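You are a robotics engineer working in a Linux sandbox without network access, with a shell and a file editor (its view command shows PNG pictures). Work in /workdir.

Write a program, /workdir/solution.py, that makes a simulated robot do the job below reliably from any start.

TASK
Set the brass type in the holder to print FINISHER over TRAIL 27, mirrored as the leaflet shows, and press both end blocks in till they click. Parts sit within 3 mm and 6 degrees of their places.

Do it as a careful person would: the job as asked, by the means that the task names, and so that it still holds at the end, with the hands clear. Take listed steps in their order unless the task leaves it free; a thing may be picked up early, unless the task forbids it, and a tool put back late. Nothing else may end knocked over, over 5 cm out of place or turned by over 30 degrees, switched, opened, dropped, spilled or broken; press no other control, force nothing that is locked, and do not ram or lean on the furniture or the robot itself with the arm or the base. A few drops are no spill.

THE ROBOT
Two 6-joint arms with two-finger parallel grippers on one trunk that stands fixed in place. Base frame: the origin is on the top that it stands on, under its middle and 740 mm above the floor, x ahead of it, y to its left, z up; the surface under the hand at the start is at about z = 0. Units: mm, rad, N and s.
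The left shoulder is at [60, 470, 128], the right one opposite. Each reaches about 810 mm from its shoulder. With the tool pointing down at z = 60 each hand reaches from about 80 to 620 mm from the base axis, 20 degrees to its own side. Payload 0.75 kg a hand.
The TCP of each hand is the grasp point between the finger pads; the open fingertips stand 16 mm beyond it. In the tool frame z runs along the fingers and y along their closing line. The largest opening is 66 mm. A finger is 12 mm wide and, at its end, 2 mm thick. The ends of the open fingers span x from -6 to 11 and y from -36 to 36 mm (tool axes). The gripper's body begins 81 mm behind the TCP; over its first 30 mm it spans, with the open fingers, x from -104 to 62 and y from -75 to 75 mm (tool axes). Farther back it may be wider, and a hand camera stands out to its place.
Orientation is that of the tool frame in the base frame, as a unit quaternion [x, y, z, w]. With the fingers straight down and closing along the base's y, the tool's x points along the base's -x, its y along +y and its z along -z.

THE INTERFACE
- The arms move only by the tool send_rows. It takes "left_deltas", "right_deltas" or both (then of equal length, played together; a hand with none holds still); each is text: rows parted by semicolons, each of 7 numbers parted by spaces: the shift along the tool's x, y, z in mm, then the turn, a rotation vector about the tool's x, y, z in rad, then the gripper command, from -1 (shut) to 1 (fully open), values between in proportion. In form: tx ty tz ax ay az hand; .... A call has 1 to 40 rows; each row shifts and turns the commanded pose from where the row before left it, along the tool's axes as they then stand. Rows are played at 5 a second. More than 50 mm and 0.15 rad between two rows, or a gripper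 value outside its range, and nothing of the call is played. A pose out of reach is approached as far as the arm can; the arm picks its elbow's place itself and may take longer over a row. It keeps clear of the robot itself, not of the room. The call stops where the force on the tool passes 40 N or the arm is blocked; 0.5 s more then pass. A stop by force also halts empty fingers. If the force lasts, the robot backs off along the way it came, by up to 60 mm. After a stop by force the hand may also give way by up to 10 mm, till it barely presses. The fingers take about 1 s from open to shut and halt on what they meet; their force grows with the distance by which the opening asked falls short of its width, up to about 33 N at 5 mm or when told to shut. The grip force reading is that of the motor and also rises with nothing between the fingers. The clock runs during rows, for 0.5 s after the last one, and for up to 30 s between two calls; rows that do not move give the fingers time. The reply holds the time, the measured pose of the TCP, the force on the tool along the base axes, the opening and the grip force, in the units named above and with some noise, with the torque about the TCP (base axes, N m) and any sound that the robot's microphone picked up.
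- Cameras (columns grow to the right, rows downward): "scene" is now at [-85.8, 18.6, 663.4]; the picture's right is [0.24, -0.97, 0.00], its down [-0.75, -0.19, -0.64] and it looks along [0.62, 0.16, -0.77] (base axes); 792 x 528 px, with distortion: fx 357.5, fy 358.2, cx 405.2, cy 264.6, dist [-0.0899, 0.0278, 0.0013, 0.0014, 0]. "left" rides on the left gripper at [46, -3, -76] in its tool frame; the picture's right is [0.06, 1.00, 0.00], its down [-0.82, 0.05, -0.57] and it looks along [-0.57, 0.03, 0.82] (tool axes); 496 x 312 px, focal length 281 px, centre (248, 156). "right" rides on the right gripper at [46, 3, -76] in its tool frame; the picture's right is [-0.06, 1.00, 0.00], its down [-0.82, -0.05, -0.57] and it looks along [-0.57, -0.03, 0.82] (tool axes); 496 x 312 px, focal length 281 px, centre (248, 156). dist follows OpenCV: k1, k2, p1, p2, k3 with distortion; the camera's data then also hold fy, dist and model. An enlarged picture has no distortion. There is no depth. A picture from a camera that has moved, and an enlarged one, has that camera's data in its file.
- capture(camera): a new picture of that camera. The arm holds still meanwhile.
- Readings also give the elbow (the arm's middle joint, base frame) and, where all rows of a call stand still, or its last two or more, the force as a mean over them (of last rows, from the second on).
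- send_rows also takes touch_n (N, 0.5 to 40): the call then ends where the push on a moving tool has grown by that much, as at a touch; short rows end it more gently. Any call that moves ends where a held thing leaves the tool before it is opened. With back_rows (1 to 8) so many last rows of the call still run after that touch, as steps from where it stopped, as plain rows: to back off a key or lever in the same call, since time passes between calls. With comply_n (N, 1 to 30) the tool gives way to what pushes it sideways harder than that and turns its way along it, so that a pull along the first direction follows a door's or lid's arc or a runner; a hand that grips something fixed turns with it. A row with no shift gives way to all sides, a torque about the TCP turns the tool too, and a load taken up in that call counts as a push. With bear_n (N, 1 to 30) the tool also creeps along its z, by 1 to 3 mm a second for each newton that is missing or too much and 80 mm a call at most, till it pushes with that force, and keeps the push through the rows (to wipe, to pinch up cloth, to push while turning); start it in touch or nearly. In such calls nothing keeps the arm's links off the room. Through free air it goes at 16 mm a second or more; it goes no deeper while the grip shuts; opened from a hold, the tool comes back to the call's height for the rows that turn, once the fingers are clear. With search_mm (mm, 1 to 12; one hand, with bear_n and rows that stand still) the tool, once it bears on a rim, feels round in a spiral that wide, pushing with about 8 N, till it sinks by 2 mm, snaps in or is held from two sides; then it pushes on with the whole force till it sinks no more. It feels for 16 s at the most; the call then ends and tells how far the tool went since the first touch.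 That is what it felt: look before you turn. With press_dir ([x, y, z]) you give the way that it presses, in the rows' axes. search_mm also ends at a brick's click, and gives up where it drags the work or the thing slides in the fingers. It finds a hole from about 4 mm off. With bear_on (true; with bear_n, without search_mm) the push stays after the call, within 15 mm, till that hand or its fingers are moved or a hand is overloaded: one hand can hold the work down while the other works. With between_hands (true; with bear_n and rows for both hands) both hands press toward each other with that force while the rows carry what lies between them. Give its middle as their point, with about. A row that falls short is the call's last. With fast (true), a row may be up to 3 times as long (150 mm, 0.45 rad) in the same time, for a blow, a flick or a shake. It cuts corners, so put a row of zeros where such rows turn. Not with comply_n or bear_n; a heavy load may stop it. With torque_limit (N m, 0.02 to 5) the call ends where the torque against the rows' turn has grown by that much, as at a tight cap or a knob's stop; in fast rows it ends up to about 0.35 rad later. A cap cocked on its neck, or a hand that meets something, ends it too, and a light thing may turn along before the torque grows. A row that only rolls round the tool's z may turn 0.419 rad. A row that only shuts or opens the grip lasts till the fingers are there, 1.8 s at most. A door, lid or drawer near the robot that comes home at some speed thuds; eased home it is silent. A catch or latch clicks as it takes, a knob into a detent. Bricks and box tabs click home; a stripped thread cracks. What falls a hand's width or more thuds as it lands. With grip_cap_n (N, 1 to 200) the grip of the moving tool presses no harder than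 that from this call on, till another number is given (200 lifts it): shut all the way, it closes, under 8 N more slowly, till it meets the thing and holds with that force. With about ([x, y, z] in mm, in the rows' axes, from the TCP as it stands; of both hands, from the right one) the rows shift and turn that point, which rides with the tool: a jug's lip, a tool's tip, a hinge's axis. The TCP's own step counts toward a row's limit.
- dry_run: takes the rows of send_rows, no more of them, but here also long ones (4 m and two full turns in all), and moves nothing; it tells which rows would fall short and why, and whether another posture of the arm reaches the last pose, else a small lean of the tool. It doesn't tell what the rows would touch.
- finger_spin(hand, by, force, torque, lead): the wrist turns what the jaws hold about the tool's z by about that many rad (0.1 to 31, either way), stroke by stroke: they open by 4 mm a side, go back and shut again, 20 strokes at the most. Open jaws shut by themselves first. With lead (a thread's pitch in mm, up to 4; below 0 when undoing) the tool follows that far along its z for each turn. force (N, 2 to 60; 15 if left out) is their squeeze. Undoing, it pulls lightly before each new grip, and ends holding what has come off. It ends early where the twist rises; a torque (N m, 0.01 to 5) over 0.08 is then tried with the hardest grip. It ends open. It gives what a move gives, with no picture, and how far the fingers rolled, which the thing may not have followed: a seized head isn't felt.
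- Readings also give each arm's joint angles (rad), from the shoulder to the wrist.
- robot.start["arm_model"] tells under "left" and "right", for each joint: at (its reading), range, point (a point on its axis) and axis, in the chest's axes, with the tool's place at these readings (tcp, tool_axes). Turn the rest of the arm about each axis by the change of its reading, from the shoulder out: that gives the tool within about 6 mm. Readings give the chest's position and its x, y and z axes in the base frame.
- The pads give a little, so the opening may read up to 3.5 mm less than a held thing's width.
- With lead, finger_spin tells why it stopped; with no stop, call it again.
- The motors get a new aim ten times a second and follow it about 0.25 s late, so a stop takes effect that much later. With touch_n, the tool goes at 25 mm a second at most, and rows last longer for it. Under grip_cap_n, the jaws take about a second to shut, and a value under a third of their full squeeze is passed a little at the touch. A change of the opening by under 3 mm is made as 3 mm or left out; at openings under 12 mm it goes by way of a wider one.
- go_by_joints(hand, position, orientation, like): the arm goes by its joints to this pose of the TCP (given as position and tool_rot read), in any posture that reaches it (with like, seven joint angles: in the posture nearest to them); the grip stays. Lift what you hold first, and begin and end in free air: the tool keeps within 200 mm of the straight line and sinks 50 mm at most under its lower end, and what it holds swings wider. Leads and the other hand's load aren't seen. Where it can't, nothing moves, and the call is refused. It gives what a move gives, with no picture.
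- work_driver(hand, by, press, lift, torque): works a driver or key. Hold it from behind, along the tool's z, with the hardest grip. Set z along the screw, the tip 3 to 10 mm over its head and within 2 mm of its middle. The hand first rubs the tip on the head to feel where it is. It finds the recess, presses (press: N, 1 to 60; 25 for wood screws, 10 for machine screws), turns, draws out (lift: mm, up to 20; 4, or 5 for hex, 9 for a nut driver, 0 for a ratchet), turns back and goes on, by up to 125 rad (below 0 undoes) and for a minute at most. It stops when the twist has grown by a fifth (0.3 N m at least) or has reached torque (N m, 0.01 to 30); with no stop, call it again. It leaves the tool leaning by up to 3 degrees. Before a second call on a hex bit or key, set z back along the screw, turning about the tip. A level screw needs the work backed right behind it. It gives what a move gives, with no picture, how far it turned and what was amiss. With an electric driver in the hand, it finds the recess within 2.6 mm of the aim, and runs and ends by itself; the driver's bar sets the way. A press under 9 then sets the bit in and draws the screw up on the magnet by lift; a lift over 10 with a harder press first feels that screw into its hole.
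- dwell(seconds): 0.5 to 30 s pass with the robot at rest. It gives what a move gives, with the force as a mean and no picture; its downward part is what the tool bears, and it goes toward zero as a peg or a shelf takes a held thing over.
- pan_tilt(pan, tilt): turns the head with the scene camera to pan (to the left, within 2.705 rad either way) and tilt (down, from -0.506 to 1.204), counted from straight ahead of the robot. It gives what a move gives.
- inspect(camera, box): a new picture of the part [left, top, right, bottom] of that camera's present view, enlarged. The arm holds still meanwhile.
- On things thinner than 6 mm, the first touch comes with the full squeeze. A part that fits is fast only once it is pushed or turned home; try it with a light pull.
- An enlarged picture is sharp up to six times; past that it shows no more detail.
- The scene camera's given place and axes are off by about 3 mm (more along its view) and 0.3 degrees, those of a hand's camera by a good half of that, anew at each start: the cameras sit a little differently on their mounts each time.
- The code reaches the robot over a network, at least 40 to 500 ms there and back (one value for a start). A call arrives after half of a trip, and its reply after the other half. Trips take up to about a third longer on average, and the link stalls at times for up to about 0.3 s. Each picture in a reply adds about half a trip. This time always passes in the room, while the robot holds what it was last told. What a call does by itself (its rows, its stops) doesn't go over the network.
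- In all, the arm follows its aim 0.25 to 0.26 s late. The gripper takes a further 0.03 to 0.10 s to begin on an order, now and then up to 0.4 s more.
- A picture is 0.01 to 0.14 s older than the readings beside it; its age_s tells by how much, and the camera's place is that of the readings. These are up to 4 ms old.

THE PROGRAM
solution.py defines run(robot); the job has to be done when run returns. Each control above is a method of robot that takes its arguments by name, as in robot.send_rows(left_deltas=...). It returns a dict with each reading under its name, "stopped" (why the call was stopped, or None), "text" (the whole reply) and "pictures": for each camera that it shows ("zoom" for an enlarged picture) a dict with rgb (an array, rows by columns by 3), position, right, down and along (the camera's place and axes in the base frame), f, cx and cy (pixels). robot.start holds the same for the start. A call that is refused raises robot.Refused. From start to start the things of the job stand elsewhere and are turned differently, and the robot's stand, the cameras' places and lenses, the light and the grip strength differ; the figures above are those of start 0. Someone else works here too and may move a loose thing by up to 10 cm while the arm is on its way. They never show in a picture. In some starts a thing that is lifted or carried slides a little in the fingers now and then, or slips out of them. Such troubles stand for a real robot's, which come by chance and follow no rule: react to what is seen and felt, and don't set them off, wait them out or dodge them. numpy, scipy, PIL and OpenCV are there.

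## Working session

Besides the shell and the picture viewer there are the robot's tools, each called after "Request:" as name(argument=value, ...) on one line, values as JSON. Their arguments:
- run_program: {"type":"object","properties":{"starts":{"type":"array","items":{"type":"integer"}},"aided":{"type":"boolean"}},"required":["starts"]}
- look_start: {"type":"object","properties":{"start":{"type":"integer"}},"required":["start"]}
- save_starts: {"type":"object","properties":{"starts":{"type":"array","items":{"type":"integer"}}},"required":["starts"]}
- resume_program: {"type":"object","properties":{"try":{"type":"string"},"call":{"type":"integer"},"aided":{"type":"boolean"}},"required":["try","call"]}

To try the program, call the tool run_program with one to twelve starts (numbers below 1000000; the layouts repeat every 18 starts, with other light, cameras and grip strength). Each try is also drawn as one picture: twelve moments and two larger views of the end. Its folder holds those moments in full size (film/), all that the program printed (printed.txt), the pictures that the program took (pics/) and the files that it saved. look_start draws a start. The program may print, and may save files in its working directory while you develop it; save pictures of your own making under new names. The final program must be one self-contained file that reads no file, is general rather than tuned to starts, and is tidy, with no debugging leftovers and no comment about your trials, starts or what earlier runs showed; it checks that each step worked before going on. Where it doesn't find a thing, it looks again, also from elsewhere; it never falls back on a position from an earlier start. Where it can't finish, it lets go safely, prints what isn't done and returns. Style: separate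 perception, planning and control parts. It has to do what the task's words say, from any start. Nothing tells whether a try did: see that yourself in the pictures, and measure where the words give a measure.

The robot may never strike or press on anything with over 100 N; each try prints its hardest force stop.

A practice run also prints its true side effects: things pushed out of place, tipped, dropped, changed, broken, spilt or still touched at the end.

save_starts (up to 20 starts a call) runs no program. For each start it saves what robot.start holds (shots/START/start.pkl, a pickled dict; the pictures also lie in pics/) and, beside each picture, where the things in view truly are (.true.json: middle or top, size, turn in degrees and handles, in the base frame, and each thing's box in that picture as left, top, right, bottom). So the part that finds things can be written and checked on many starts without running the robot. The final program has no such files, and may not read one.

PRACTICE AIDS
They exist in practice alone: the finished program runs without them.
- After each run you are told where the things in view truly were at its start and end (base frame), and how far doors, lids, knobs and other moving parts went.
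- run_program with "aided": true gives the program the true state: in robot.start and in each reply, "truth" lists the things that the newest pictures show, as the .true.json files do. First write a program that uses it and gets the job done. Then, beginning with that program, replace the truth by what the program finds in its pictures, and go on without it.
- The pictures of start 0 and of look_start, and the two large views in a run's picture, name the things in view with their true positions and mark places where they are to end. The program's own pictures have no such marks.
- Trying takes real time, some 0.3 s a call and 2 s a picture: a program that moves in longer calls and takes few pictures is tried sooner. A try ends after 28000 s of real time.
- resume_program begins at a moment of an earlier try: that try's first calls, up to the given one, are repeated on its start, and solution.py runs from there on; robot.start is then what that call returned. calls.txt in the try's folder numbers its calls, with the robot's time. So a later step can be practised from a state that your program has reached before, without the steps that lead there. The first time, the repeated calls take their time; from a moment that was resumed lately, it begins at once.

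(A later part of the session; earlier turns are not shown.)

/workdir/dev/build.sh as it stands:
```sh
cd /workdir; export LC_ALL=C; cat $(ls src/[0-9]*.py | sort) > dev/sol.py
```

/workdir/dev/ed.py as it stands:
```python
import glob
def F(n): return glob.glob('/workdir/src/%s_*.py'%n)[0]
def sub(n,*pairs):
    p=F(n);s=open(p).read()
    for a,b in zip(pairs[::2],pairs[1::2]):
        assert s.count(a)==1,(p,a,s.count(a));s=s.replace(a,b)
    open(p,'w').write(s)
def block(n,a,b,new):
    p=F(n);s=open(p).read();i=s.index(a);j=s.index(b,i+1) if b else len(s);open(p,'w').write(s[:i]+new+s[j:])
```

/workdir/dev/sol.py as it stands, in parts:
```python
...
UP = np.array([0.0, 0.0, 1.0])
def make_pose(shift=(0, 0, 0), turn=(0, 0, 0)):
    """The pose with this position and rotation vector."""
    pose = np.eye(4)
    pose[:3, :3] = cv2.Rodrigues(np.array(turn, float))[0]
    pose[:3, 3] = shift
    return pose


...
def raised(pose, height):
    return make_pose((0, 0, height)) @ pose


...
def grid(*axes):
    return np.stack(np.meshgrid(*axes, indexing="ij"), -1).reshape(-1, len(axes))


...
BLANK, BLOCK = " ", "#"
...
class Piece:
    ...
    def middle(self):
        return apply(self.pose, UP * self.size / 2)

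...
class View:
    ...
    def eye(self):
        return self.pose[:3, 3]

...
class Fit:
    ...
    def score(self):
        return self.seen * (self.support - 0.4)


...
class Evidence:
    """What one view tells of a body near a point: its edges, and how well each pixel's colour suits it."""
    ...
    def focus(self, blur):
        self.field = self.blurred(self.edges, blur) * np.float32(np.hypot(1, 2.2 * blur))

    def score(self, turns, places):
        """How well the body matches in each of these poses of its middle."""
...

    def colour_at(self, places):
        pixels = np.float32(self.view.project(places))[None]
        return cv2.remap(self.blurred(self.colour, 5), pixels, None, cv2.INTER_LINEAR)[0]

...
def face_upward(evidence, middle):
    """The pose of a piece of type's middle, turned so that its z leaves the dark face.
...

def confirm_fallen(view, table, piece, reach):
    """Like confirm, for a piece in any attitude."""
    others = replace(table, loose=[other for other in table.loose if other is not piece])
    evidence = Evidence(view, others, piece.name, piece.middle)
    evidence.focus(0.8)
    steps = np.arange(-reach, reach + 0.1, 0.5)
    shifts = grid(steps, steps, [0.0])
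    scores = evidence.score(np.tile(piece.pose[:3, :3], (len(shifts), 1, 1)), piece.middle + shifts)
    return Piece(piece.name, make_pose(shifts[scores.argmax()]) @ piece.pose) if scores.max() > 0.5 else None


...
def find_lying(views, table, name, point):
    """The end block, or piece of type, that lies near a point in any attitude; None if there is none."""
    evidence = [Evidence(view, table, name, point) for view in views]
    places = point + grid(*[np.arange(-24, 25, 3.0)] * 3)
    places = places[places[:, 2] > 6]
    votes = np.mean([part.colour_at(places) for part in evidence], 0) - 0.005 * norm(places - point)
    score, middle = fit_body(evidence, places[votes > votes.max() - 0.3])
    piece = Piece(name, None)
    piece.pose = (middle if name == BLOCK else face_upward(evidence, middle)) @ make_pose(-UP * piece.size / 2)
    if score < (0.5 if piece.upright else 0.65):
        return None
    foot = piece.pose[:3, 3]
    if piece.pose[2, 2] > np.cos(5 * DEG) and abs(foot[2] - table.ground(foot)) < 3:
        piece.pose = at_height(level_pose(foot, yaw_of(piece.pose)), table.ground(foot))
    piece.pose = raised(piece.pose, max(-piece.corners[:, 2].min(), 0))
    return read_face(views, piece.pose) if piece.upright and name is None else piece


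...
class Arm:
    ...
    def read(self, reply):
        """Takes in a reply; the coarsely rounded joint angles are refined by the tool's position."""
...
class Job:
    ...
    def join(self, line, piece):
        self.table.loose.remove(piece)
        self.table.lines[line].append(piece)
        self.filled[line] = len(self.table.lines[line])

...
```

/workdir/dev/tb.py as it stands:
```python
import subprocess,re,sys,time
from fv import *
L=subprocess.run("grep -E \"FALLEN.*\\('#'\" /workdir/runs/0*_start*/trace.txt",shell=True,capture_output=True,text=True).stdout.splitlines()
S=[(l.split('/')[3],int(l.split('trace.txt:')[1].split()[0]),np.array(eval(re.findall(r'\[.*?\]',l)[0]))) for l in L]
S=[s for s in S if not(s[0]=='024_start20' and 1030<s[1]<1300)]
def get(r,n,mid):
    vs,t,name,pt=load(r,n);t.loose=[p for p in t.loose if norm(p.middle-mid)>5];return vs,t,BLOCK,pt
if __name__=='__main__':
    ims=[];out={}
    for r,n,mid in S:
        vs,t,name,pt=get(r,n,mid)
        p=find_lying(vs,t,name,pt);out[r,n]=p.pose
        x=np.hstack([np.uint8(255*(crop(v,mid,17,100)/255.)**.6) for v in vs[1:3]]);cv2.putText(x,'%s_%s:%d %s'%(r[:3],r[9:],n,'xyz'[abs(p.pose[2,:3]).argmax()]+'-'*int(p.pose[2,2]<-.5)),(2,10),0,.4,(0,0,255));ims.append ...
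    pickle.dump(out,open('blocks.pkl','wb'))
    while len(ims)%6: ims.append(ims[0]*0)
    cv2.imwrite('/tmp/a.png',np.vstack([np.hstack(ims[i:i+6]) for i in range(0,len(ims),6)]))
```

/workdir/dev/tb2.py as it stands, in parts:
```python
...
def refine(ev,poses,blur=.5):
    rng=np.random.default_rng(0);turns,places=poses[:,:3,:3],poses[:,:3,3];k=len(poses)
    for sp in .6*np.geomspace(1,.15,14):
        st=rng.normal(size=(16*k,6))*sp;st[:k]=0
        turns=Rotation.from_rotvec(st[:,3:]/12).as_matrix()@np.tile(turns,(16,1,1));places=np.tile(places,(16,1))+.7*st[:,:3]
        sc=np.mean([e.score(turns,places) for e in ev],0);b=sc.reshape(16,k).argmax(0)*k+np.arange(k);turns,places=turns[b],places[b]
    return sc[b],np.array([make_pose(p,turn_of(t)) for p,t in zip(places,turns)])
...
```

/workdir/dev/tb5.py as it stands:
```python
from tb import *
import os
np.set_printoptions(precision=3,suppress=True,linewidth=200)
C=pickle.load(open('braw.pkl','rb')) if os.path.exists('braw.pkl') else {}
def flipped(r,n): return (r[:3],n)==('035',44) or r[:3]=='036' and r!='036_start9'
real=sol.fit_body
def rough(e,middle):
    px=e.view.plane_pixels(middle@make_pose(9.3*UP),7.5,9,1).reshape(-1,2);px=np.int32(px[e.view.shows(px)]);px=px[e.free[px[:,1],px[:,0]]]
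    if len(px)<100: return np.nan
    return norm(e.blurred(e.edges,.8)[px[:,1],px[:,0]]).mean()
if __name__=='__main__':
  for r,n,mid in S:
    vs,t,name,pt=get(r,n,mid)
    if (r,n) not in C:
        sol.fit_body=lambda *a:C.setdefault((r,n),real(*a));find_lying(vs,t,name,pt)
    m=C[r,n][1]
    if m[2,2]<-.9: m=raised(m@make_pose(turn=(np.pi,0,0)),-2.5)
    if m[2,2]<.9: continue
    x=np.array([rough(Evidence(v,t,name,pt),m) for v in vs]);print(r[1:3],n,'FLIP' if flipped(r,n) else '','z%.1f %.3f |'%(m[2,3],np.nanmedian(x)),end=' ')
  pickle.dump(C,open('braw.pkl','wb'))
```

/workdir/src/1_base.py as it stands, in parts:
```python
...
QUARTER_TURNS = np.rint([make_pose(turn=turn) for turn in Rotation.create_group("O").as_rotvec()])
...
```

View /tmp/a.png

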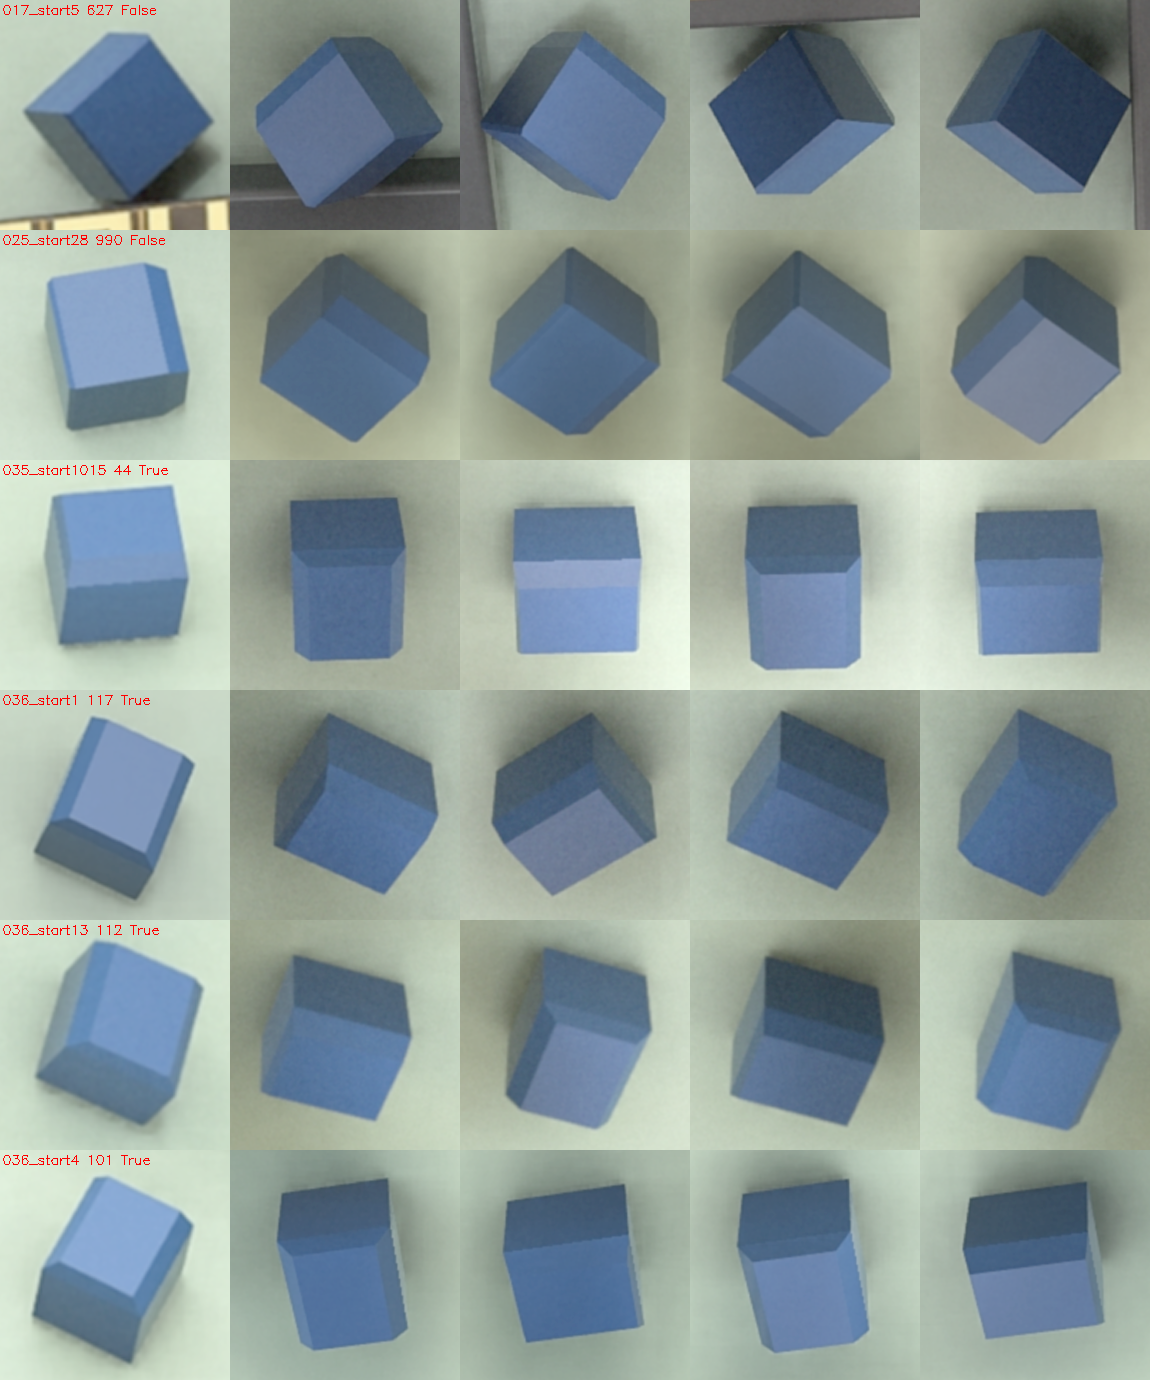

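```bash
cd /workdir/dev && cat > tb7.py <<'E'
from tb5 import *
def loose_score(e,pose,reach=2.4,step=.3):
    s=np.arange(-reach,reach+.01,step);sh=grid(s,s,[0.0])@e.view.pose[:3,:3].T
    return e.score(np.tile(pose[:3,:3],(len(sh),1,1)),pose[:3,3]+sh).max()
for r,n,mid in S:
    vs,t,name,pt=get(r,n,mid);m=C[r,n][1]
    ev=[Evidence(v,t,name,pt) for v in vs];o=[]
    for blur in(.5,.25):
        [e.focus(blur) for e in ev]
        A=np.mean([refine([e],m@Q)[0] for e in ev],0)
        sc,P=refine(ev,m@Q)
        Bq=np.array([np.mean([loose_score(e,p) for e in ev]) for p in P])
        for X in(A,Bq):
            i=X.argmax();p=(m@Q)[i];o.append('%2s %.2f %.3f'%('xyz'[abs(p[2,:3]).argmax()]+'-'*int(p[2,2]<-.5),X[i],X[i]-np.sort(X)[-2])+('*' if i else ' '))
    print(r[1:3],r[9:],n,'FLIP' if flipped(r,n) else '',' | '.join(o),flush=True)
E
python3 tb7.py
```

```text
Traceback (most recent call last):
  File "/workdir/dev/tb7.py", line 10, in <module>
    A=np.mean([refine([e],m@Q)[0] for e in ev],0)
               ^^^^^^
NameError: name 'refine' is not defined
```

```bash
cd /workdir/dev && sed -i '1a from tb2 import refine,Q' tb7.py && python3 tb7.py
```

```text
17 5 627   x 1.11 0.119  |  x 1.08 0.155  |  x 1.11 0.114  |  x 1.06 0.151 
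17 5 663   x 1.09 0.116  |  x 1.07 0.146  |  x 1.10 0.111  |  x 1.04 0.191 
17 5 709   z 1.27 0.149  |  z 1.25 0.157  |  z 1.26 0.174  |  z 1.24 0.187 
17 9 727   z 1.14 0.172  |  z 1.12 0.194  |  z 1.11 0.181  |  z 1.08 0.234 
20 15 974   z 1.25 0.184  |  z 1.23 0.196  |  z 1.21 0.205  |  z 1.18 0.214 
20 2 718   z 1.25 0.163  |  z 1.23 0.172  |  z 1.24 0.190  |  z 1.22 0.213 
21 8 870   z 1.13 0.169  |  z 1.12 0.220  |  z 1.11 0.183  |  z 1.10 0.260 
23 22 785   z 1.01 0.129  |  z 0.96 0.123  |  z 0.94 0.139  |  z 0.88 0.121 
23 23 1151   z 1.13 0.160  |  z 1.03 0.158  |  z 1.05 0.147  |  z 0.95 0.149 
23 24 859   z 1.22 0.167  |  z 1.19 0.184  |  z 1.19 0.205  |  z 1.16 0.250 
23 34 969   x 1.05 0.099  |  x 1.03 0.131  |  x 1.07 0.138  |  x 1.04 0.156 
23 34 1006   x 1.13 0.073  |  x 1.11 0.077  |  x 1.11 0.095  |  x 1.10 0.111 
23 34 1040   z 1.26 0.173  |  z 1.25 0.192  |  z 1.13 0.105  |  z 1.18 0.195 
24 19 753   z 1.28 0.147  |  z 1.25 0.135  |  z 1.24 0.159  |  z 1.19 0.161 
24 20 893   z 0.80 0.104  |  z 0.79 0.115  |  z 0.78 0.109  |  z 0.76 0.117 
24 20 983   y 1.10 0.131  |  y 1.08 0.146  |  y 1.08 0.123  |  y 1.04 0.135 
24 20 1018   y 1.17 0.124  |  y 1.15 0.162  |  y 1.15 0.131  |  y 1.12 0.147 
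24 20 1313   z 1.22 0.159  |  z 1.19 0.195  |  z 1.19 0.183  |  z 1.17 0.248 
24 26 880   z 1.20 0.186  |  z 1.19 0.207  |  z 1.17 0.193  |  z 1.15 0.236 
25 25 1121   z 1.28 0.136  |  z 1.26 0.149  |  z 1.23 0.143  |  z 1.20 0.163 
25 28 990   x 1.04 0.086  |  x 1.02 0.134  |  x 1.05 0.123  |  x 1.02 0.152 
25 28 1027   x 1.05 0.071  |  x 1.05 0.147  |  x 1.06 0.121  |  x 1.05 0.193 
25 28 1068   z 1.15 0.167  |  z 1.13 0.175  |  z 1.13 0.177  |  z 1.09 0.196 
27 38 871   y 1.21 0.125  |  y 1.19 0.153  |  y 1.20 0.122  |  y 1.15 0.111 
27 38 912   y 1.17 0.117  |  y 1.16 0.139  |  y 1.17 0.129  |  y 1.14 0.146 
27 38 950   z 1.24 0.156  |  z 1.22 0.178  |  z 1.21 0.168  |  z 1.19 0.202 
27 38 985   y 1.15 0.135  |  y 1.14 0.158  |  y 1.15 0.164  |  y 1.13 0.187 
27 38 1024   z 1.26 0.157  |  z 1.24 0.172  |  z 1.22 0.174  |  z 1.19 0.194 
27 48 1160   z 1.17 0.173  |  z 1.15 0.207  |  z 1.15 0.169  |  z 1.12 0.229 
29 42 793   z 1.20 0.170  |  z 1.17 0.202  |  z 1.18 0.214  |  z 1.14 0.234 
31 215 572   z 1.17 0.163  |  z 1.15 0.183  |  z 1.14 0.169  |  z 1.11 0.206 
35 1015 44 FLIP  z 1.20 0.075  |  z 1.16 0.030  |  z 1.17 0.078  |  z 1.15 0.024 
35 1015 75   z 1.05 0.110  |  z 0.95 0.126  |  z 0.97 0.124  |  z 0.89 0.129 
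36 1 117 FLIP z- 1.08 0.027  | z- 1.07 0.035  | z- 1.11 0.058  | z- 1.08 0.128 
36 1 132 FLIP  z 1.15 0.016* | z- 1.12 0.028  | z- 1.14 0.019  | z- 1.11 0.040 
36 13 112 FLIP z- 1.15 0.013* | z- 1.13 0.026* | z- 1.13 0.037* |  z 1.06 0.031 
36 13 126 FLIP  z 1.16 0.012* | z- 1.13 0.037  |  z 1.16 0.007* | z- 1.14 0.059 
36 4 101 FLIP  z 1.19 0.025* | z- 1.14 0.023  | z- 1.17 0.016  | z- 1.15 0.049 
36 4 113 FLIP z- 1.11 0.074  | z- 1.11 0.093  | z- 1.14 0.102  | z- 1.12 0.127 
36 9 50   z 1.28 0.169  |  z 1.25 0.176  |  z 1.24 0.175  |  z 1.21 0.201 
36 9 63   z 1.16 0.174  |  z 1.14 0.210  |  z 1.14 0.181  |  z 1.12 0.220 
```

```bash
cd /workdir/dev && cat > tb8.py <<'E'
from tb5 import *
from tb2 import refine,Q
def loose_score(e,pose,reach=2.4,step=.3):
    s=np.arange(-reach,reach+.01,step);sh=grid(s,s,[0.0])@e.view.pose[:3,:3].T
    return e.score(np.tile(pose[:3,:3],(len(sh),1,1)),pose[:3,3]+sh).max()
for r,n,mid in S:
    vs,t,name,pt=get(r,n,mid);m=C[r,n][1]
    if abs(m[2,2])<.8: continue
    ev=[Evidence(v,t,name,pt) for v in vs];o=[]
    [e.focus(.5) for e in ev]
    F=make_pose(turn=(np.pi,0,0));R=make_pose(turn=(0,0,np.pi/2))
    if m[2,2]<0: m=m@F
    H=np.array([raised(m@f@q,h) for f in (np.eye(4),F) for q in(np.eye(4),R) for h in(-3,0,3)])
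    sc,P=refine(ev,H);L=np.array([np.mean([loose_score(e,p) for e in ev]) for p in P])
    print(r[1:3],n,'FLIP' if flipped(r,n) else '','%.3f %.3f z %.1f %.1f'%(sc[:6].max()-sc[6:].max(),L[:6].max()-L[6:].max(),P[sc[:6].argmax()][2,3],P[6+sc[6:].argmax()][2,3]),flush=True)
E
python3 tb8.py
```

```text
17 709  0.339 0.282 z 8.1 9.8
17 727  0.216 0.190 z 8.5 11.4
20 974  0.333 0.279 z 8.2 10.8
20 718  0.331 0.271 z 8.1 11.0
21 870  0.222 0.195 z 7.9 11.0
23 785  0.193 0.188 z 31.3 31.9
23 1151  0.197 0.188 z 31.6 35.2
23 859  0.264 0.244 z 9.3 11.9
23 1040  0.090 0.234 z 8.1 10.9
24 753  0.211 0.272 z 8.4 10.7
24 893  0.209 0.187 z 53.4 56.1
24 1313  0.286 0.269 z 8.5 10.9
24 880  0.299 0.250 z 8.3 9.3
25 1121  0.338 0.272 z 8.4 9.9
25 1068  0.272 0.259 z 8.1 10.5
27 950  0.286 0.267 z 8.2 10.6
27 1024  0.288 0.253 z 8.0 10.4
27 1160  0.246 0.217 z 8.5 11.4
29 793  0.177 0.245 z 10.0 12.4
31 572  0.229 0.217 z 7.9 10.6
35 44 FLIP 0.066 0.043 z 5.5 8.3
35 75  0.184 0.189 z 30.3 34.3
36 117 FLIP -0.063 -0.041 z 6.2 9.2
36 132 FLIP -0.048 -0.024 z 4.7 7.7
36 112 FLIP 0.052 -0.016 z 10.1 12.3
36 126 FLIP -0.061 -0.026 z 5.4 8.1
36 101 FLIP -0.033 -0.025 z 6.0 8.3
36 113 FLIP -0.036 -0.096 z 5.4 8.4
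36 50  0.119 0.217 z 8.8 10.3
36 63  0.201 0.201 z 8.3 11.0
```

```bash
cd /workdir/dev && grep -n "QUARTER_TURNS =\|HALF_TURN =\|FINGERS_DOWN =" -A1 ../src/1_base.py; grep -n "np.pi, 0, 0" ../src/*.py; cat > tb9.py <<'E'
from tb5 import *
def loose_score(e,pose,reach=4,step=.4):
    s=np.arange(-reach,reach+.01,step);sh=grid(s,s,[0.0])@e.view.pose[:3,:3].T
    return e.score(np.tile(pose[:3,:3],(len(sh),1,1)),pose[:3,3]+sh).max()
for r,n,mid in S:
    vs,t,name,pt=get(r,n,mid);m=C[r,n][1]
    if abs(m[2,2])<.8: continue
    ev=[Evidence(v,t,name,pt) for v in vs];o=[]
    [e.focus(.5) for e in ev]
    if m[2,2]<0: m=raised(m@make_pose(turn=(np.pi,0,0)),-3)
    f=lambda p:np.mean([loose_score(e,p) for e in ev])
    print(r[1:3],n,'FLIP' if flipped(r,n) else '','%.3f'%(f(m)-max(f(raised(m@q,3)) for q in QUARTER_TURNS[QUARTER_TURNS[:,2,2]==-1])),end=' | ',flush=True)
E
python3 tb9.py
```

```text
104:HALF_TURN = level_pose((0, 0, 0), np.pi)
105:QUARTER_TURNS = np.rint([make_pose(turn=turn) for turn in Rotation.create_group("O").as_rotvec()])
106-
../src/5b_fallen.py:185:        return Piece(None, piece.pose @ make_pose(UP * piece.size, (np.pi, 0, 0)))
17 709  0.308 | 17 727  0.196 | 20 974  0.278 | 20 718  0.280 | 21 870  0.201 | 23 785  0.189 | 23 1151  0.190 | 23 859  0.253 | 23 1040  0.232 | 24 753  0.278 | 24 893  0.181 | 24 1313  0.277 | 24 880  0.259 | 25 1121  0.317 | 25 1068  0.274 | 27 950  0.277 | 27 1024  0.267 | 27 1160  0.225 | 29 793  0.256 | 31 572  0.223 | 35 44 FLIP 0.046 | 35 75  0.186 | 36 117 FLIP -0.042 | 36 132 FLIP -0.023 | 36 112 FLIP -0.006 | 36 126 FLIP -0.035 | 36 101 FLIP -0.023 | 36 113 FLIP -0.090 | 36 50  0.226 | 36 63  0.202 | 
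```

```bash
cd /workdir && sed -n 95,256p src/4_survey.py; sed -n 45,155p src/3_models.py
```

```text
def find_tray(view):
    """The pose of the tray that fills the middle of a close view; pieces that lie against it do not count."""
    outlines = cv2.findContours(np.uint8(is_warm(view.rgb)), cv2.RETR_EXTERNAL, cv2.CHAIN_APPROX_SIMPLE)[0]
    outline = max(outlines, key=cv2.contourArea, default=np.zeros((3, 1, 2)))
    moments = cv2.moments(np.float32(view.on_level(outline, TRAY_FLOOR)[..., :2]))
    middle = np.array([moments["m10"], moments["m01"], 0]) / max(moments["m00"], 1)
    fit = max((fit_model(view, lambda pose: tray_edges(view.eye, pose), level_pose(middle, yaw * DEG),
                         [10, 10, 0, 0, 0, 0.1], (14, 10, 6, 3, 2)) for yaw in range(0, 180, 10)),
              key=lambda fit: fit.score)
    return fit.pose if fit.support > 0.6 and fit.seen > 50 else None


def find_plain(view, name, foot, reach):
    """Fits an upright blank or end block that stands within reach of this point."""
    poses = [level_pose(foot, yaw) for yaw in np.arange(0, 180, 10) * DEG]
    found = search_model(view, lambda pose: piece_edges(view.eye, name, pose), poses, reach, 1.0)
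    return max((fit_resting(view, name, slid(view, pose, shift, 15) @ level_pose((0, 0, 0), turn))
                for _, pose, shift in found[:4] for turn in (0, np.pi / 2)), key=lambda fit: fit.support)


def identify_brass(view, table, point):
    """The upright piece of type whose sides show as a patch of brass at this point."""
    foot = point + 6 * unit((point - view.eye) * (1, 1, 0))
    foot[2] = table.ground(foot)
    likeness, piece = read_glyph(view, foot, 9)
    if likeness < LIKENESS:
        fit = find_plain(view, BLANK, foot, 9)
        poses = (fit.pose, fit.pose @ HALF_TURN)
        if fit.support > 0.7 and all(glyph_likeness(view, name, pose) < 0.6 for name in GLYPHS for pose in poses):
            piece = Piece(BLANK, fit.pose)
        elif likeness < LIKENESS - 0.05:
            return None
    return piece.facing_like(table.holder)


def identify_blue(view, table, point):
    """The end block that shows as a blue patch at this point."""
    fit = find_plain(view, BLOCK, np.r_[point[:2], table.ground(point)], 9)
    return Piece(BLOCK, fit.pose) if fit.support > 0.6 else None


def unexplained(view, table, mask, margin=1.5):
    """The part of a mask that shows neither a known piece nor the leaflet."""
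    known = np.zeros_like(view.hidden)
    for piece in table.pieces:
        view.paint(known, piece.corners, margin * view.focal / view.depth(piece.middle))
    if table.leaflet is not None:
        view.paint(known, apply(table.leaflet, box_corners(*LEAFLET_HALF, 0, 1)))
    return mask & (known == 0)


def within_work_area(points):
    return points[(norm(points[:, :2]) > 65) & (points[:, 0] > -50) & (points[:, 0] < 660) & (abs(points[:, 1]) < 750)]


def find_strays(view, table, margin=1.5):
    strays = []
    for colour, name in ((is_brass, None), (is_blue, BLOCK)):
        mask = cv2.erode(np.uint8(unexplained(view, table, colour(view.rgb), margin)), None)
        for point in within_work_area(blobs(view, mask, 14, 25, 2500)):
            on_bed = view.on_level(view.project(point), BED_TOP + 12)
            strays.append(Stray(name, on_bed if table.ground(on_bed) == BED_TOP else point, []))
    return strays


class Surveyor:
    """Maps the table with the head camera, whose mounting error it takes from the holder."""

    def __init__(self, robot):
        self.robot = robot
        self.correction = np.eye(4)
        self.wide = self.holder = self.leaflet = None

    def look_wide(self):
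        self.wide = take_view(self.robot, "scene")
        self.wide.pose = self.correction @ self.wide.given_pose
        balance_colours(self.wide)
        return self.wide

    def look_at(self, point, zoom=4):
        return take_close_view(self.robot, "scene", self.wide, point, zoom)

    def find_holder(self):
        """Finds the holder, which is screwed down, turning the head if need be."""
        for pan in (None, 0.3, 0.8, -0.3):
            if pan is not None:
                self.robot.pan_tilt(pan=pan, tilt=0.9)
            for guess in holder_guesses(self.look_wide())[:3]:
                fit = fit_holder(self.look_at(guess[:3, 3]), guess)
                if fit.support > 0.6:
                    self.holder = level_pose(fit.pose[:3, 3] * (1, 1, 0), yaw_of(fit.pose))
                    self.correction = self.holder @ inverse(fit.pose)
                    return
        raise Setback("the holder is not in sight")

    @staticmethod
    def gather(view, table, earlier):
        """Adds what a close view shows to the table.

        At the first look all pieces stand upright. Later, one that has left its place may lie
        anyhow, so it is noted as a stray, to be examined from all sides.
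        """
        def is_new(piece):
            return (piece is not None and view.shows(view.project(piece.corners)).all()
                    and all(norm(piece.middle - other.middle) > 10 for other in table.pieces))

        if earlier is None:
            found = ((identify_blue if stray.name == BLOCK else identify_brass)(view, table, stray.point)
                     for stray in find_strays(view, table))
        else:
            found = (confirm(view, old) for old in earlier.loose if old.upright and is_new(old))
        for piece in filter(is_new, found):
            table.loose.append(piece)

    @staticmethod
    def read_lines(view, table, filled):
        """Checks so many slots of each line as have been filled.

        Only a line's open end can be disturbed, so what is hidden before the last piece that shows is still there.
        """
        for line, text in enumerate(LINES):
            due = [Piece(name, table.slot(line, index)) for index, name in enumerate((text + BLOCK)[:filled[line]])]
            seen = [confirm_in_line(view, piece) for piece in due]
            while due and not (seen[-1] and seen[-1].is_in(due[-1].pose)):
                table.loose += filter(None, [seen.pop()])
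                due.pop()
            table.lines[line].extend(found or piece for found, piece in zip(seen, due))

    def survey(self, earlier, filled):
        """A new map of the table."""
        if self.holder is None:
            self.find_holder()
        wide = self.look_wide()
        if (leaflet := find_leaflet(wide, self.holder)) is not None:
            self.leaflet = leaflet
        table = Table(self.holder, self.leaflet)
        spots = grid(np.arange(80, 500, 20.0), np.arange(-300, 500, 20.0), [0.0])
        around = wide.project(spots[:, None] + grid([-35, 0, 35], [-35, 0, 35], [0]))
        table.bare = spots[(is_table(wide.colours(around)) & wide.shows(around)).all(1)]

        views = [self.look_at(apply(self.holder, BED_TOP * UP), 6)]
        self.read_lines(views[0], table, filled)
        for point in within_work_area(blobs(wide, is_warm(wide.rgb), TRAY_FLOOR, 12000, 50000)):
            view = self.look_at(point)
            if (tray := find_tray(view)) is not None:
                table.trays.append(tray)
                views.append(view)
            else:
                table.cartons.append(make_pose(wide.on_level(wide.project(point), CARTON_HALF[2])))
        for view in views:
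            self.gather(view, table, earlier)
        for point in within_work_area(blobs(wide, unexplained(wide, table, ~is_table(wide.rgb)), 12, 150, 2500)):
            views.append(self.look_at(point, 6))
            self.gather(views[-1], table, earlier)
        for view in views[::-1]:
            for stray in find_strays(view, table):
                if not stray.is_among(table.strays):
                    table.strays.append(Stray(stray.name, stray.point, [view]))
        return table



@functools.lru_cache(None)
def glyph_picture(name, per_mm):
    """The glyph's face as View.plane_pixels(pose, 7, 9, per_mm) shows it."""
    size = np.array([14 * per_mm + 1, 18 * per_mm + 1])
    fine = np.zeros(8 * size[::-1], np.uint8)
    cv2.fillPoly(fine, [np.int32(np.rint(8 * per_mm * loop + 4 * size - 0.5)) for loop in GLYPHS[name]], 255)
    return cv2.GaussianBlur(cv2.resize(np.float32(fine), size, interpolation=cv2.INTER_AREA), (0, 0), 0.4 * per_mm)


def block_edges(eye, pose):
    top = loop_edges(pose, rectangle(BLOCK_HALF[0] - 0.5, BLOCK_HALF[1]), BLOCK_HEIGHT - 0.3, ANY_CHANGE, 0.7, 0.25)
    facing = top[:, OUTWARD] @ unit(eye - top[0, POINT]) > 0.2
    return np.vstack([outline_edges(eye, apply(pose, BLOCK_SHAPE), BLUISH, 1.0, 0.1), top[facing]])


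def piece_edges(eye, name, pose):
    if name == BLOCK:
        return block_edges(eye, pose)
    eye = apply(inverse(pose), eye)
    half = np.array([TYPE_WIDTH, TYPE_DEPTH]) / 2
    body = outline_edges(eye, TYPE_SHAPE, BRASSY, 1.5, 0.3)
    sight = unit(eye - TYPE_SHOULDER * UP)
    if name is None or sight[2] < 0.3:
        return moved(body, pose)
    body = body[body[:, POINT][:, 2] < TYPE_SHOULDER - 0.1]
    face = loop_edges(np.eye(4), rectangle(*half - 0.15), TYPE_SHOULDER, UNRED, 1.2, 0.15)
    if name == BLANK:
        return moved(np.vstack([body, face]), pose)
    # A wall of the relief that faces the camera may look like the glyph or like its dark ground.
    glyph = glyph_edges(name).copy()
    wall = np.maximum(glyph[:, OUTWARD] @ sight, 0)
    glyph[wall > 0, 2] = (TYPE_SHOULDER + TYPE_HEIGHT) / 2
    glyph[:, SLACK] += 1.2 * wall
    return moved(np.vstack([body, face[face[:, OUTWARD] @ sight > 0.15], glyph]), pose)


def glyph_likeness(view, name, pose, reach=0):
    """The correlation of the picture with this glyph on a piece within reach of this pose."""
    patch = view.colours(view.plane_pixels(pose @ make_pose(UP * TYPE_HEIGHT), 7 + reach, 9 + reach, 3))[..., 1].copy()
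    return float(cv2.matchTemplate(patch, glyph_picture(name, 3), cv2.TM_CCOEFF_NORMED).max())


def fit_resting(view, name, guess, height_doubt=0.0):
    """Fits a piece that may shift and turn on what it rests on."""
    return fit_model(view, lambda pose: piece_edges(view.eye, name, pose), guess,
                     [5, 5, height_doubt, 0, 0, 0.2], (1.6, 1.2, 0.8), make_pose(Piece(name, guess).middle))


def read_glyph(view, foot, reach, names=tuple(GLYPHS)):
    """Reads the upright type that stands within reach of this point. Gives its likeness and the piece."""
    trials = []
    for yaw in np.arange(0, 360, 10) * DEG:
        pose = level_pose(foot, yaw)
        patch = view.colours(view.plane_pixels(raised(pose, TYPE_HEIGHT), 7 + reach, 9 + reach, 2))[..., 1].copy()
        for name in names:
            _, score, _, at = cv2.minMaxLoc(cv2.matchTemplate(patch, glyph_picture(name, 2), cv2.TM_CCOEFF_NORMED))
            trials.append((score, name, pose @ make_pose((at[0] / 2 - reach, at[1] / 2 - reach, 0))))
    trials.sort(key=lambda trial: -trial[0])
    pieces = [Piece(name, fit_resting(view, name, pose).pose) for _, name, pose in trials[:8]]
    return max(((glyph_likeness(view, piece.name, piece.pose), piece) for piece in pieces), key=lambda pair: pair[0])


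def confirm(view, piece, reach=3.0, height_doubt=0.0):
    """The piece as this view shows it, if it still stands within reach of where it is thought to be."""
    poses = [piece.nudged(turn * DEG).pose for turn in (-6, 0, 6)]
    _, pose, shift = search_model(view, lambda pose: piece_edges(view.eye, piece.name, pose), poses, reach, 0.8)[0]
    fit = fit_resting(view, piece.name, slid(view, pose, shift, 18), height_doubt)
    between_rails = piece.pose[2, 3] > BED_TOP - 4
    there = fit.support > (0.45 if between_rails else 0.6) and fit.seen > 20
    if piece.name in GLYPHS:
        there = glyph_likeness(view, piece.name, fit.pose) > (min(0.7, 1.5 - fit.support) if there else LIKENESS)
    return Piece(piece.name, fit.pose) if there else None


def confirm_in_line(view, piece):
    """Like confirm, for a piece whose sides are hidden by the rails and by its neighbours."""
    if piece.name in GLYPHS:
        return confirm(view, piece, 5) or (piece if glyph_likeness(view, piece.name, piece.pose, 2) > 0.72 else None)
    top = view.plane_pixels(piece.pose @ make_pose(UP * piece.size), *piece.size[:2] / 2 - 2.5, 1)
    red, _, blue = np.moveaxis(view.colours(top), -1, 0)
    reddest = 0.8 * blue if piece.name == BLOCK else 0.6 * np.median(view.rgb[..., 1])
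    return piece if np.mean(red < reddest) > 0.9 else None


def finger_outline(side, opening):
    """A finger's outline as its hand's camera sees it, in the frame of the fingertips."""
    return np.array([(15.9, 24.7, -53.0), (4.92, 1.93, 0), (4.92, 0, 0), (-4.92, 0, 0), (-31.5, 7.35, -75.0)]) \
        * (1, side, 1) + (0, side * opening / 2, 0)


def finger_edges(pose, opening):
    parts = []
    for side in (-1, 1):
        points = apply(pose, finger_outline(side, opening))
        inward = -side * pose[:3, 1]
        parts += [edge_rows(points[1], points[1] + 0.65 * (points[0] - points[1]), pose[:3, 0], DARK, 1.5, 0.1),
                  edge_rows(points[2], points[3], inward, DARK, 1.3, 0.1),
                  edge_rows(points[3], points[4], inward, DARK, 2.0, 0.1)]
    return np.vstack(parts)


def hide_fingers(view, tips, opening):
    knuckle = np.array([(-5, 45, -75.0), (22, 45, -66.0), (23.5, 5, -62.0)])
    for side in (-1, 1):
        root = knuckle * (1, side, 1) + (0, side * opening / 2, 0)
        outline = finger_outline(side, opening)
        view.paint(view.hidden, apply(tips, outline), 0.008 * view.focal)
        view.paint(view.hidden, apply(tips, np.vstack([root, outline[-1]])), 0.008 * view.focal)
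```

```bash
cd /workdir/dev && cat > /tmp/e.py <<'E'
from ed import *
sub('5b','''    def colour_at(self, places):
''','''    def lenient_score(self, middle):
        """Like score, for one pose, where this view may be a few millimetres out of line with the others."""
        steps = np.linspace(-4, 4, 21)
        places = middle[:3, 3] + grid(steps, steps, [0.0]) @ self.view.pose[:3, :3].T
        return self.score(np.tile(middle[:3, :3], (len(places), 1, 1)), places).max()

    def colour_at(self, places):
''','''def confirm_fallen(''','''def head_upward(evidence, middle):
    """The pose of an end block's middle, turned so that its z leaves its head.

    A block that stands on its head matches an upright one nearly as well, so upright has to win clearly.
    """
    def match(pose):
        return np.mean([part.lenient_score(pose) for part in evidence])

    if middle[2, 2] < 0.8:
        return middle
    inverted = max((raised(middle @ turn, 3) for turn in QUARTER_TURNS[QUARTER_TURNS[:, 2, 2] == -1]), key=match)
    return middle if match(middle) > match(inverted) + 0.11 else inverted


def confirm_fallen(''','''    piece.pose = (middle if name == BLOCK else face_upward(evidence, middle)) @ make_pose(-UP * piece.size / 2)
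''','''    piece.pose = (head_upward if name == BLOCK else face_upward)(evidence, middle) @ make_pose(-UP * piece.size / 2)
''')
E
python3 -c "exec(open('/tmp/e.py').read())" && sh build.sh && cat > tb10.py <<'E'
from tb5 import *
for r,n,mid in S:
    vs,t,name,pt=get(r,n,mid);p=find_lying(vs,t,name,pt)
    print(r[1:3],n,'FLIP' if flipped(r,n) else '','xyz'[abs(p.pose[2,:3]).argmax()]+'-'*int(p.pose[2,2]<-.5),'%.1f'%p.middle[2],end=' | ',flush=True)
E
python3 tb10.py; awk 'length>120' sol.py; cat solution_flip.py | tail -50; cat ../rounds.txt rounds.txt 2>/dev/null; cat smoke.sh
```

```text
17 627  x 13.2 | 17 663  x 13.3 | 17 709  z 10.0 | 17 727  z 10.0 | 20 974  z 10.0 | 20 718  z 10.0 | 21 870  z 10.0 | 23 785  z 30.0 | 23 1151  z 30.0 | 23 859  z 10.0 | 23 969  x 9.2 | 23 1006  x 9.2 | 23 1040  z 10.0 | 24 753  z 10.0 | 24 893  z 53.4 | 24 983  y 10.2 | 24 1018  y 10.2 | 24 1313  z 10.0 | 24 880  z 10.0 | 25 1121  z 10.0 | 25 990  x 9.1 | 25 1027  x 9.2 | 25 1068  z 10.0 | 27 871  y 10.4 | 27 912  y 10.1 | 27 950  z 10.0 | 27 985  y 10.1 | 27 1024  z 10.0 | 27 1160  z 10.0 | 29 793  z 10.0 | 31 572  z 10.0 | 35 44 FLIP z- 10.3 | 35 75  z 30.0 | 36 117 FLIP z- 10.1 | 36 132 FLIP z- 10.0 | 36 112 FLIP z- 13.1 | 36 126 FLIP z- 10.1 | 36 101 FLIP z- 10.1 | 36 113 FLIP z- 10.1 | 36 50  z 10.0 | 36 63  z 10.0 | "turns both end blocks upside down, then lets the program examine them and stand them up"
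import sys; sys.path.insert(0,'/workdir/dev')
import wrap,sol
from sol import *
def go(robot):
    job=Job(robot);job.survey();job.note_spares()
    for p in [p for p in job.table.loose if p.name==BLOCK]:
        p.pose=p.pose@make_pose(20*UP,(np.pi,0,0))
        try:
            while not p.upright:
                m=job.plan(p,job.table.slot(0,0),False);job.take(m);job.put_down(m)
                p=resting_on(p.middle*(1,1,0),p,settled(p.pose));job.table.loose.append(p)
        except Setback: job.withdraw()
    job.table.loose=[p for p in job.table.loose if p.name!=BLOCK];wrap.log('FLIPPED')
    for _ in range(int(open('/workdir/dev/rounds.txt').read())):
        try:
            job.survey()
            if not job.tidy(): break
        except Setback: pass
    job.withdraw()
def run(robot): wrap.main(robot,go,quiet=True)
1
# smoke.sh run ncalls
cd /workdir/dev; sh build.sh; python3 -c "import replay;replay.replay('$1',$2)"; grep -cE . /tmp/trace.txt; grep -E 'SETBACK|Error|LINE' /tmp/trace.txt | head -${3:-6} | cut -c1-200; tail -1 /tmp/trace.txt | cut -c1-100
```

```bash
cd /workdir && echo 8 > dev/rounds.txt && cp dev/solution_flip.py solution.py
```

```text
(no output)
```

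Request:
run_program(starts=[2,6,11,16])

```text
start 2: the program ran to its end; ended at 622 s after 296 calls; force stops 0; side effects: none; picture: runs/037_start2/film.png
truly, at the start (base frame, mm): letter f type middle [456.0, -57.0, 18.0], turned -108.0 degrees; letter i type middle [255.0, 392.0, 18.0], turned -55.0 degrees; letter n type middle [240.0, 326.0, 18.0], turned -55.0 degrees; letter i type middle [395.0, -85.0, 18.0], turned -108.0 degrees; letter s type middle [491.0, -115.0, 18.0], turned -108.0 degrees; letter h type middle [322.0, 384.0, 18.0], turned -55.0 degrees; letter e type middle [429.0, -143.0, 18.0], turned -108.0 degrees; letter r type middle [307.0, 318.0, 18.0], turned -55.0 degrees; letter t type middle [266.0, 289.0, 18.0], turned -55.0 degrees; letter r type middle [504.0, -72.0, 18.0], turned -108.0 degrees; letter a type middle [296.0, 420.0, 18.0], turned -55.0 degrees; letter i type middle [382.0, -128.0, 18.0], turned -108.0 degrees; letter l type middle [281.0, 355.0, 18.0], turned -55.0 degrees; blank space type middle [443.0, -100.0, 17.0], turned -108.0 degrees; figure two type middle [348.0, 347.0, 18.0], turned -55.0 degrees; figure seven type middle [409.0, -42.0, 18.0], turned -108.0 degrees
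truly, at the end (base frame, mm): letter f type middle [456.0, -57.0, 18.0], turned -108.0 degrees; letter i type middle [255.0, 392.0, 18.0], turned -55.0 degrees; letter n type middle [240.0, 326.0, 18.0], turned -55.0 degrees; letter i type middle [395.0, -85.0, 18.0], turned -108.0 degrees; letter s type middle [491.0, -115.0, 18.0], turned -108.0 degrees; letter h type middle [322.0, 384.0, 18.0], turned -55.0 degrees; letter e type middle [429.0, -143.0, 18.0], turned -108.0 degrees; letter r type middle [307.0, 318.0, 18.0], turned -55.0 degrees; letter t type middle [266.0, 289.0, 18.0], turned -55.0 degrees; letter r type middle [504.0, -72.0, 18.0], turned -108.0 degrees; letter a type middle [296.0, 420.0, 18.0], turned -55.0 degrees; letter i type middle [382.0, -128.0, 18.0], turned -108.0 degrees; letter l type middle [281.0, 355.0, 18.0], turned -55.0 degrees; blank space type middle [443.0, -100.0, 17.0], turned -108.0 degrees; figure two type middle [348.0, 347.0, 18.0], turned -55.0 degrees; figure seven type middle [409.0, -42.0, 18.0], turned -108.0 degrees

start 6: the program ran to its end; ended at 610 s after 314 calls; force stops 0; side effects: none; picture: runs/037_start6/film.png
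truly, at the start (base frame, mm): letter f type middle [365.0, -34.0, 18.0], turned -82.0 degrees; letter i type middle [273.0, 452.0, 18.0], turned -91.0 degrees; letter n type middle [222.0, 408.0, 18.0], turned -91.0 degrees; letter i type middle [322.0, -86.0, 18.0], turned -82.0 degrees; letter s type middle [421.0, -72.0, 18.0], turned -82.0 degrees; letter h type middle [322.0, 406.0, 18.0], turned -91.0 degrees; letter e type middle [378.0, -124.0, 18.0], turned -82.0 degrees; letter r type middle [272.0, 362.0, 18.0], turned -91.0 degrees; letter t type middle [222.0, 363.0, 18.0], turned -91.0 degrees; letter r type middle [415.0, -28.0, 18.0], turned -82.0 degrees; letter a type middle [323.0, 451.0, 18.0], turned -91.0 degrees; letter i type middle [328.0, -131.0, 18.0], turned -82.0 degrees; letter l type middle [272.0, 407.0, 18.0], turned -91.0 degrees; blank space type middle [372.0, -79.0, 17.0], turned -82.0 degrees; figure two type middle [322.0, 361.0, 18.0], turned -91.0 degrees; figure seven type middle [316.0, -41.0, 18.0], turned -82.0 degrees
truly, at the end (base frame, mm): letter f type middle [365.0, -34.0, 18.0], turned -82.0 degrees; letter i type middle [273.0, 452.0, 18.0], turned -91.0 degrees; letter n type middle [222.0, 408.0, 18.0], turned -91.0 degrees; letter i type middle [322.0, -86.0, 18.0], turned -82.0 degrees; letter s type middle [421.0, -72.0, 18.0], turned -82.0 degrees; letter h type middle [322.0, 406.0, 18.0], turned -91.0 degrees; letter e type middle [378.0, -124.0, 18.0], turned -82.0 degrees; letter r type middle [272.0, 362.0, 18.0], turned -91.0 degrees; letter t type middle [222.0, 363.0, 18.0], turned -91.0 degrees; letter r type middle [415.0, -28.0, 18.0], turned -82.0 degrees; letter a type middle [323.0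, 451.0, 18.0], turned -91.0 degrees; letter i type middle [328.0, -131.0, 18.0], turned -82.0 degrees; letter l type middle [272.0, 407.0, 18.0], turned -91.0 degrees; blank space type middle [372.0, -79.0, 17.0], turned -82.0 degrees; figure two type middle [322.0, 361.0, 18.0], turned -91.0 degrees; figure seven type middle [316.0, -41.0, 18.0], turned -82.0 degrees

start 11: the program ran to its end; ended at 573 s after 303 calls; force stops 0; side effects: none; picture: runs/037_start11/film.png
truly, at the start (base frame, mm): letter f type middle [386.0, -44.0, 18.0], turned -86.0 degrees; letter i type middle [336.0, 440.0, 18.0], turned -78.0 degrees; letter n type middle [296.0, 386.0, 18.0], turned -78.0 degrees; letter i type middle [339.0, -92.0, 18.0], turned -86.0 degrees; letter s type middle [438.0, -85.0, 18.0], turned -86.0 degrees; letter h type middle [394.0, 406.0, 18.0], turned -78.0 degrees; letter e type middle [391.0, -134.0, 18.0], turned -86.0 degrees; letter r type middle [354.0, 352.0, 18.0], turned -78.0 degrees; letter t type middle [306.0, 342.0, 18.0], turned -78.0 degrees; letter r type middle [436.0, -40.0, 18.0], turned -86.0 degrees; letter a type middle [385.0, 450.0, 18.0], turned -78.0 degrees; letter i type middle [342.0, -137.0, 18.0], turned -86.0 degrees; letter l type middle [345.0, 396.0, 18.0], turned -78.0 degrees; blank space type middle [389.0, -89.0, 17.0], turned -86.0 degrees; figure two type middle [403.0, 362.0, 18.0], turned -78.0 degrees; figure seven type middle [336.0, -47.0, 18.0], turned -86.0 degrees
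truly, at the end (base frame, mm): letter f type middle [386.0, -44.0, 18.0], turned -86.0 degrees; letter i type middle [336.0, 440.0, 18.0], turned -78.0 degrees; letter n type middle [296.0, 386.0, 18.0], turned -78.0 degrees; letter i type middle [339.0, -92.0, 18.0], turned -86.0 degrees; letter s type middle [438.0, -85.0, 18.0], turned -86.0 degrees; letter h type middle [394.0, 406.0, 18.0], turned -78.0 degrees; letter e type middle [391.0, -134.0, 18.0], turned -86.0 degrees; letter r type middle [354.0, 352.0, 18.0], turned -78.0 degrees; letter t type middle [306.0, 342.0, 18.0], turned -78.0 degrees; letter r type middle [436.0, -40.0, 18.0], turned -86.0 degrees; letter a type middle [385.0, 450.0, 18.0], turned -78.0 degrees; letter i type middle [342.0, -137.0, 18.0], turned -86.0 degrees; letter l type middle [345.0, 396.0, 18.0], turned -78.0 degrees; blank space type middle [389.0, -89.0, 17.0], turned -86.0 degrees; figure two type middle [403.0, 362.0, 18.0], turned -78.0 degrees; figure seven type middle [336.0, -47.0, 18.0], turned -86.0 degrees

start 16: the program ran to its end; ended at 608 s after 313 calls; force stops 0; side effects: none; picture: runs/037_start16/film.png
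truly, at the start (base frame, mm): letter f type middle [141.0, -179.0, 18.0], turned -110.0 degrees; letter i type middle [210.0, 292.0, 18.0], turned -85.0 degrees; letter n type middle [164.0, 243.0, 18.0], turned -85.0 degrees; letter i type middle [78.0, -204.0, 18.0], turned -110.0 degrees; letter s type middle [172.0, -238.0, 18.0], turned -110.0 degrees; letter h type middle [263.0, 251.0, 18.0], turned -85.0 degrees; letter e type middle [110.0, -263.0, 18.0], turned -110.0 degrees; letter r type middle [217.0, 202.0, 18.0], turned -85.0 degrees; letter t type middle [167.0, 198.0, 18.0], turned -85.0 degrees; letter r type middle [188.0, -196.0, 18.0], turned -110.0 degrees; letter a type middle [259.0, 296.0, 18.0], turned -85.0 degrees; letter i type middle [63.0, -246.0, 18.0], turned -110.0 degrees; letter l type middle [213.0, 247.0, 18.0], turned -85.0 degrees; blank space type middle [125.0, -221.0, 17.0], turned -110.0 degrees; figure two type middle [267.0, 206.0, 18.0], turned -85.0 degrees; figure seven type middle [94.0, -162.0, 18.0], turned -110.0 degrees
truly, at the end (base frame, mm): letter f type middle [141.0, -179.0, 18.0], turned -110.0 degrees; letter i type middle [210.0, 292.0, 18.0], turned -85.0 degrees; letter n type middle [164.0, 243.0, 18.0], turned -85.0 degrees; letter i type middle [78.0, -204.0, 18.0], turned -110.0 degrees; letter s type middle [172.0, -238.0, 18.0], turned -110.0 degrees; letter h type middle [263.0, 251.0, 18.0], turned -85.0 degrees; letter e type middle [110.0, -263.0, 18.0], turned -110.0 degrees; letter r type middle [217.0, 202.0, 18.0], turned -85.0 degrees; letter t type middle [167.0, 198.0, 18.0], turned -85.0 degrees; letter r type middle [188.0, -196.0, 18.0], turned -110.0 degrees; letter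 a type middle [259.0, 296.0, 18.0], turned -85.0 degrees; letter i type middle [63.0, -246.0, 18.0], turned -110.0 degrees; letter l type middle [213.0, 247.0, 18.0], turned -85.0 degrees; blank space type middle [125.0, -221.0, 17.0], turned -110.0 degrees; figure two type middle [267.0, 206.0, 18.0], turned -85.0 degrees; figure seven type middle [94.0, -162.0, 18.0], turned -110.0 degrees
```

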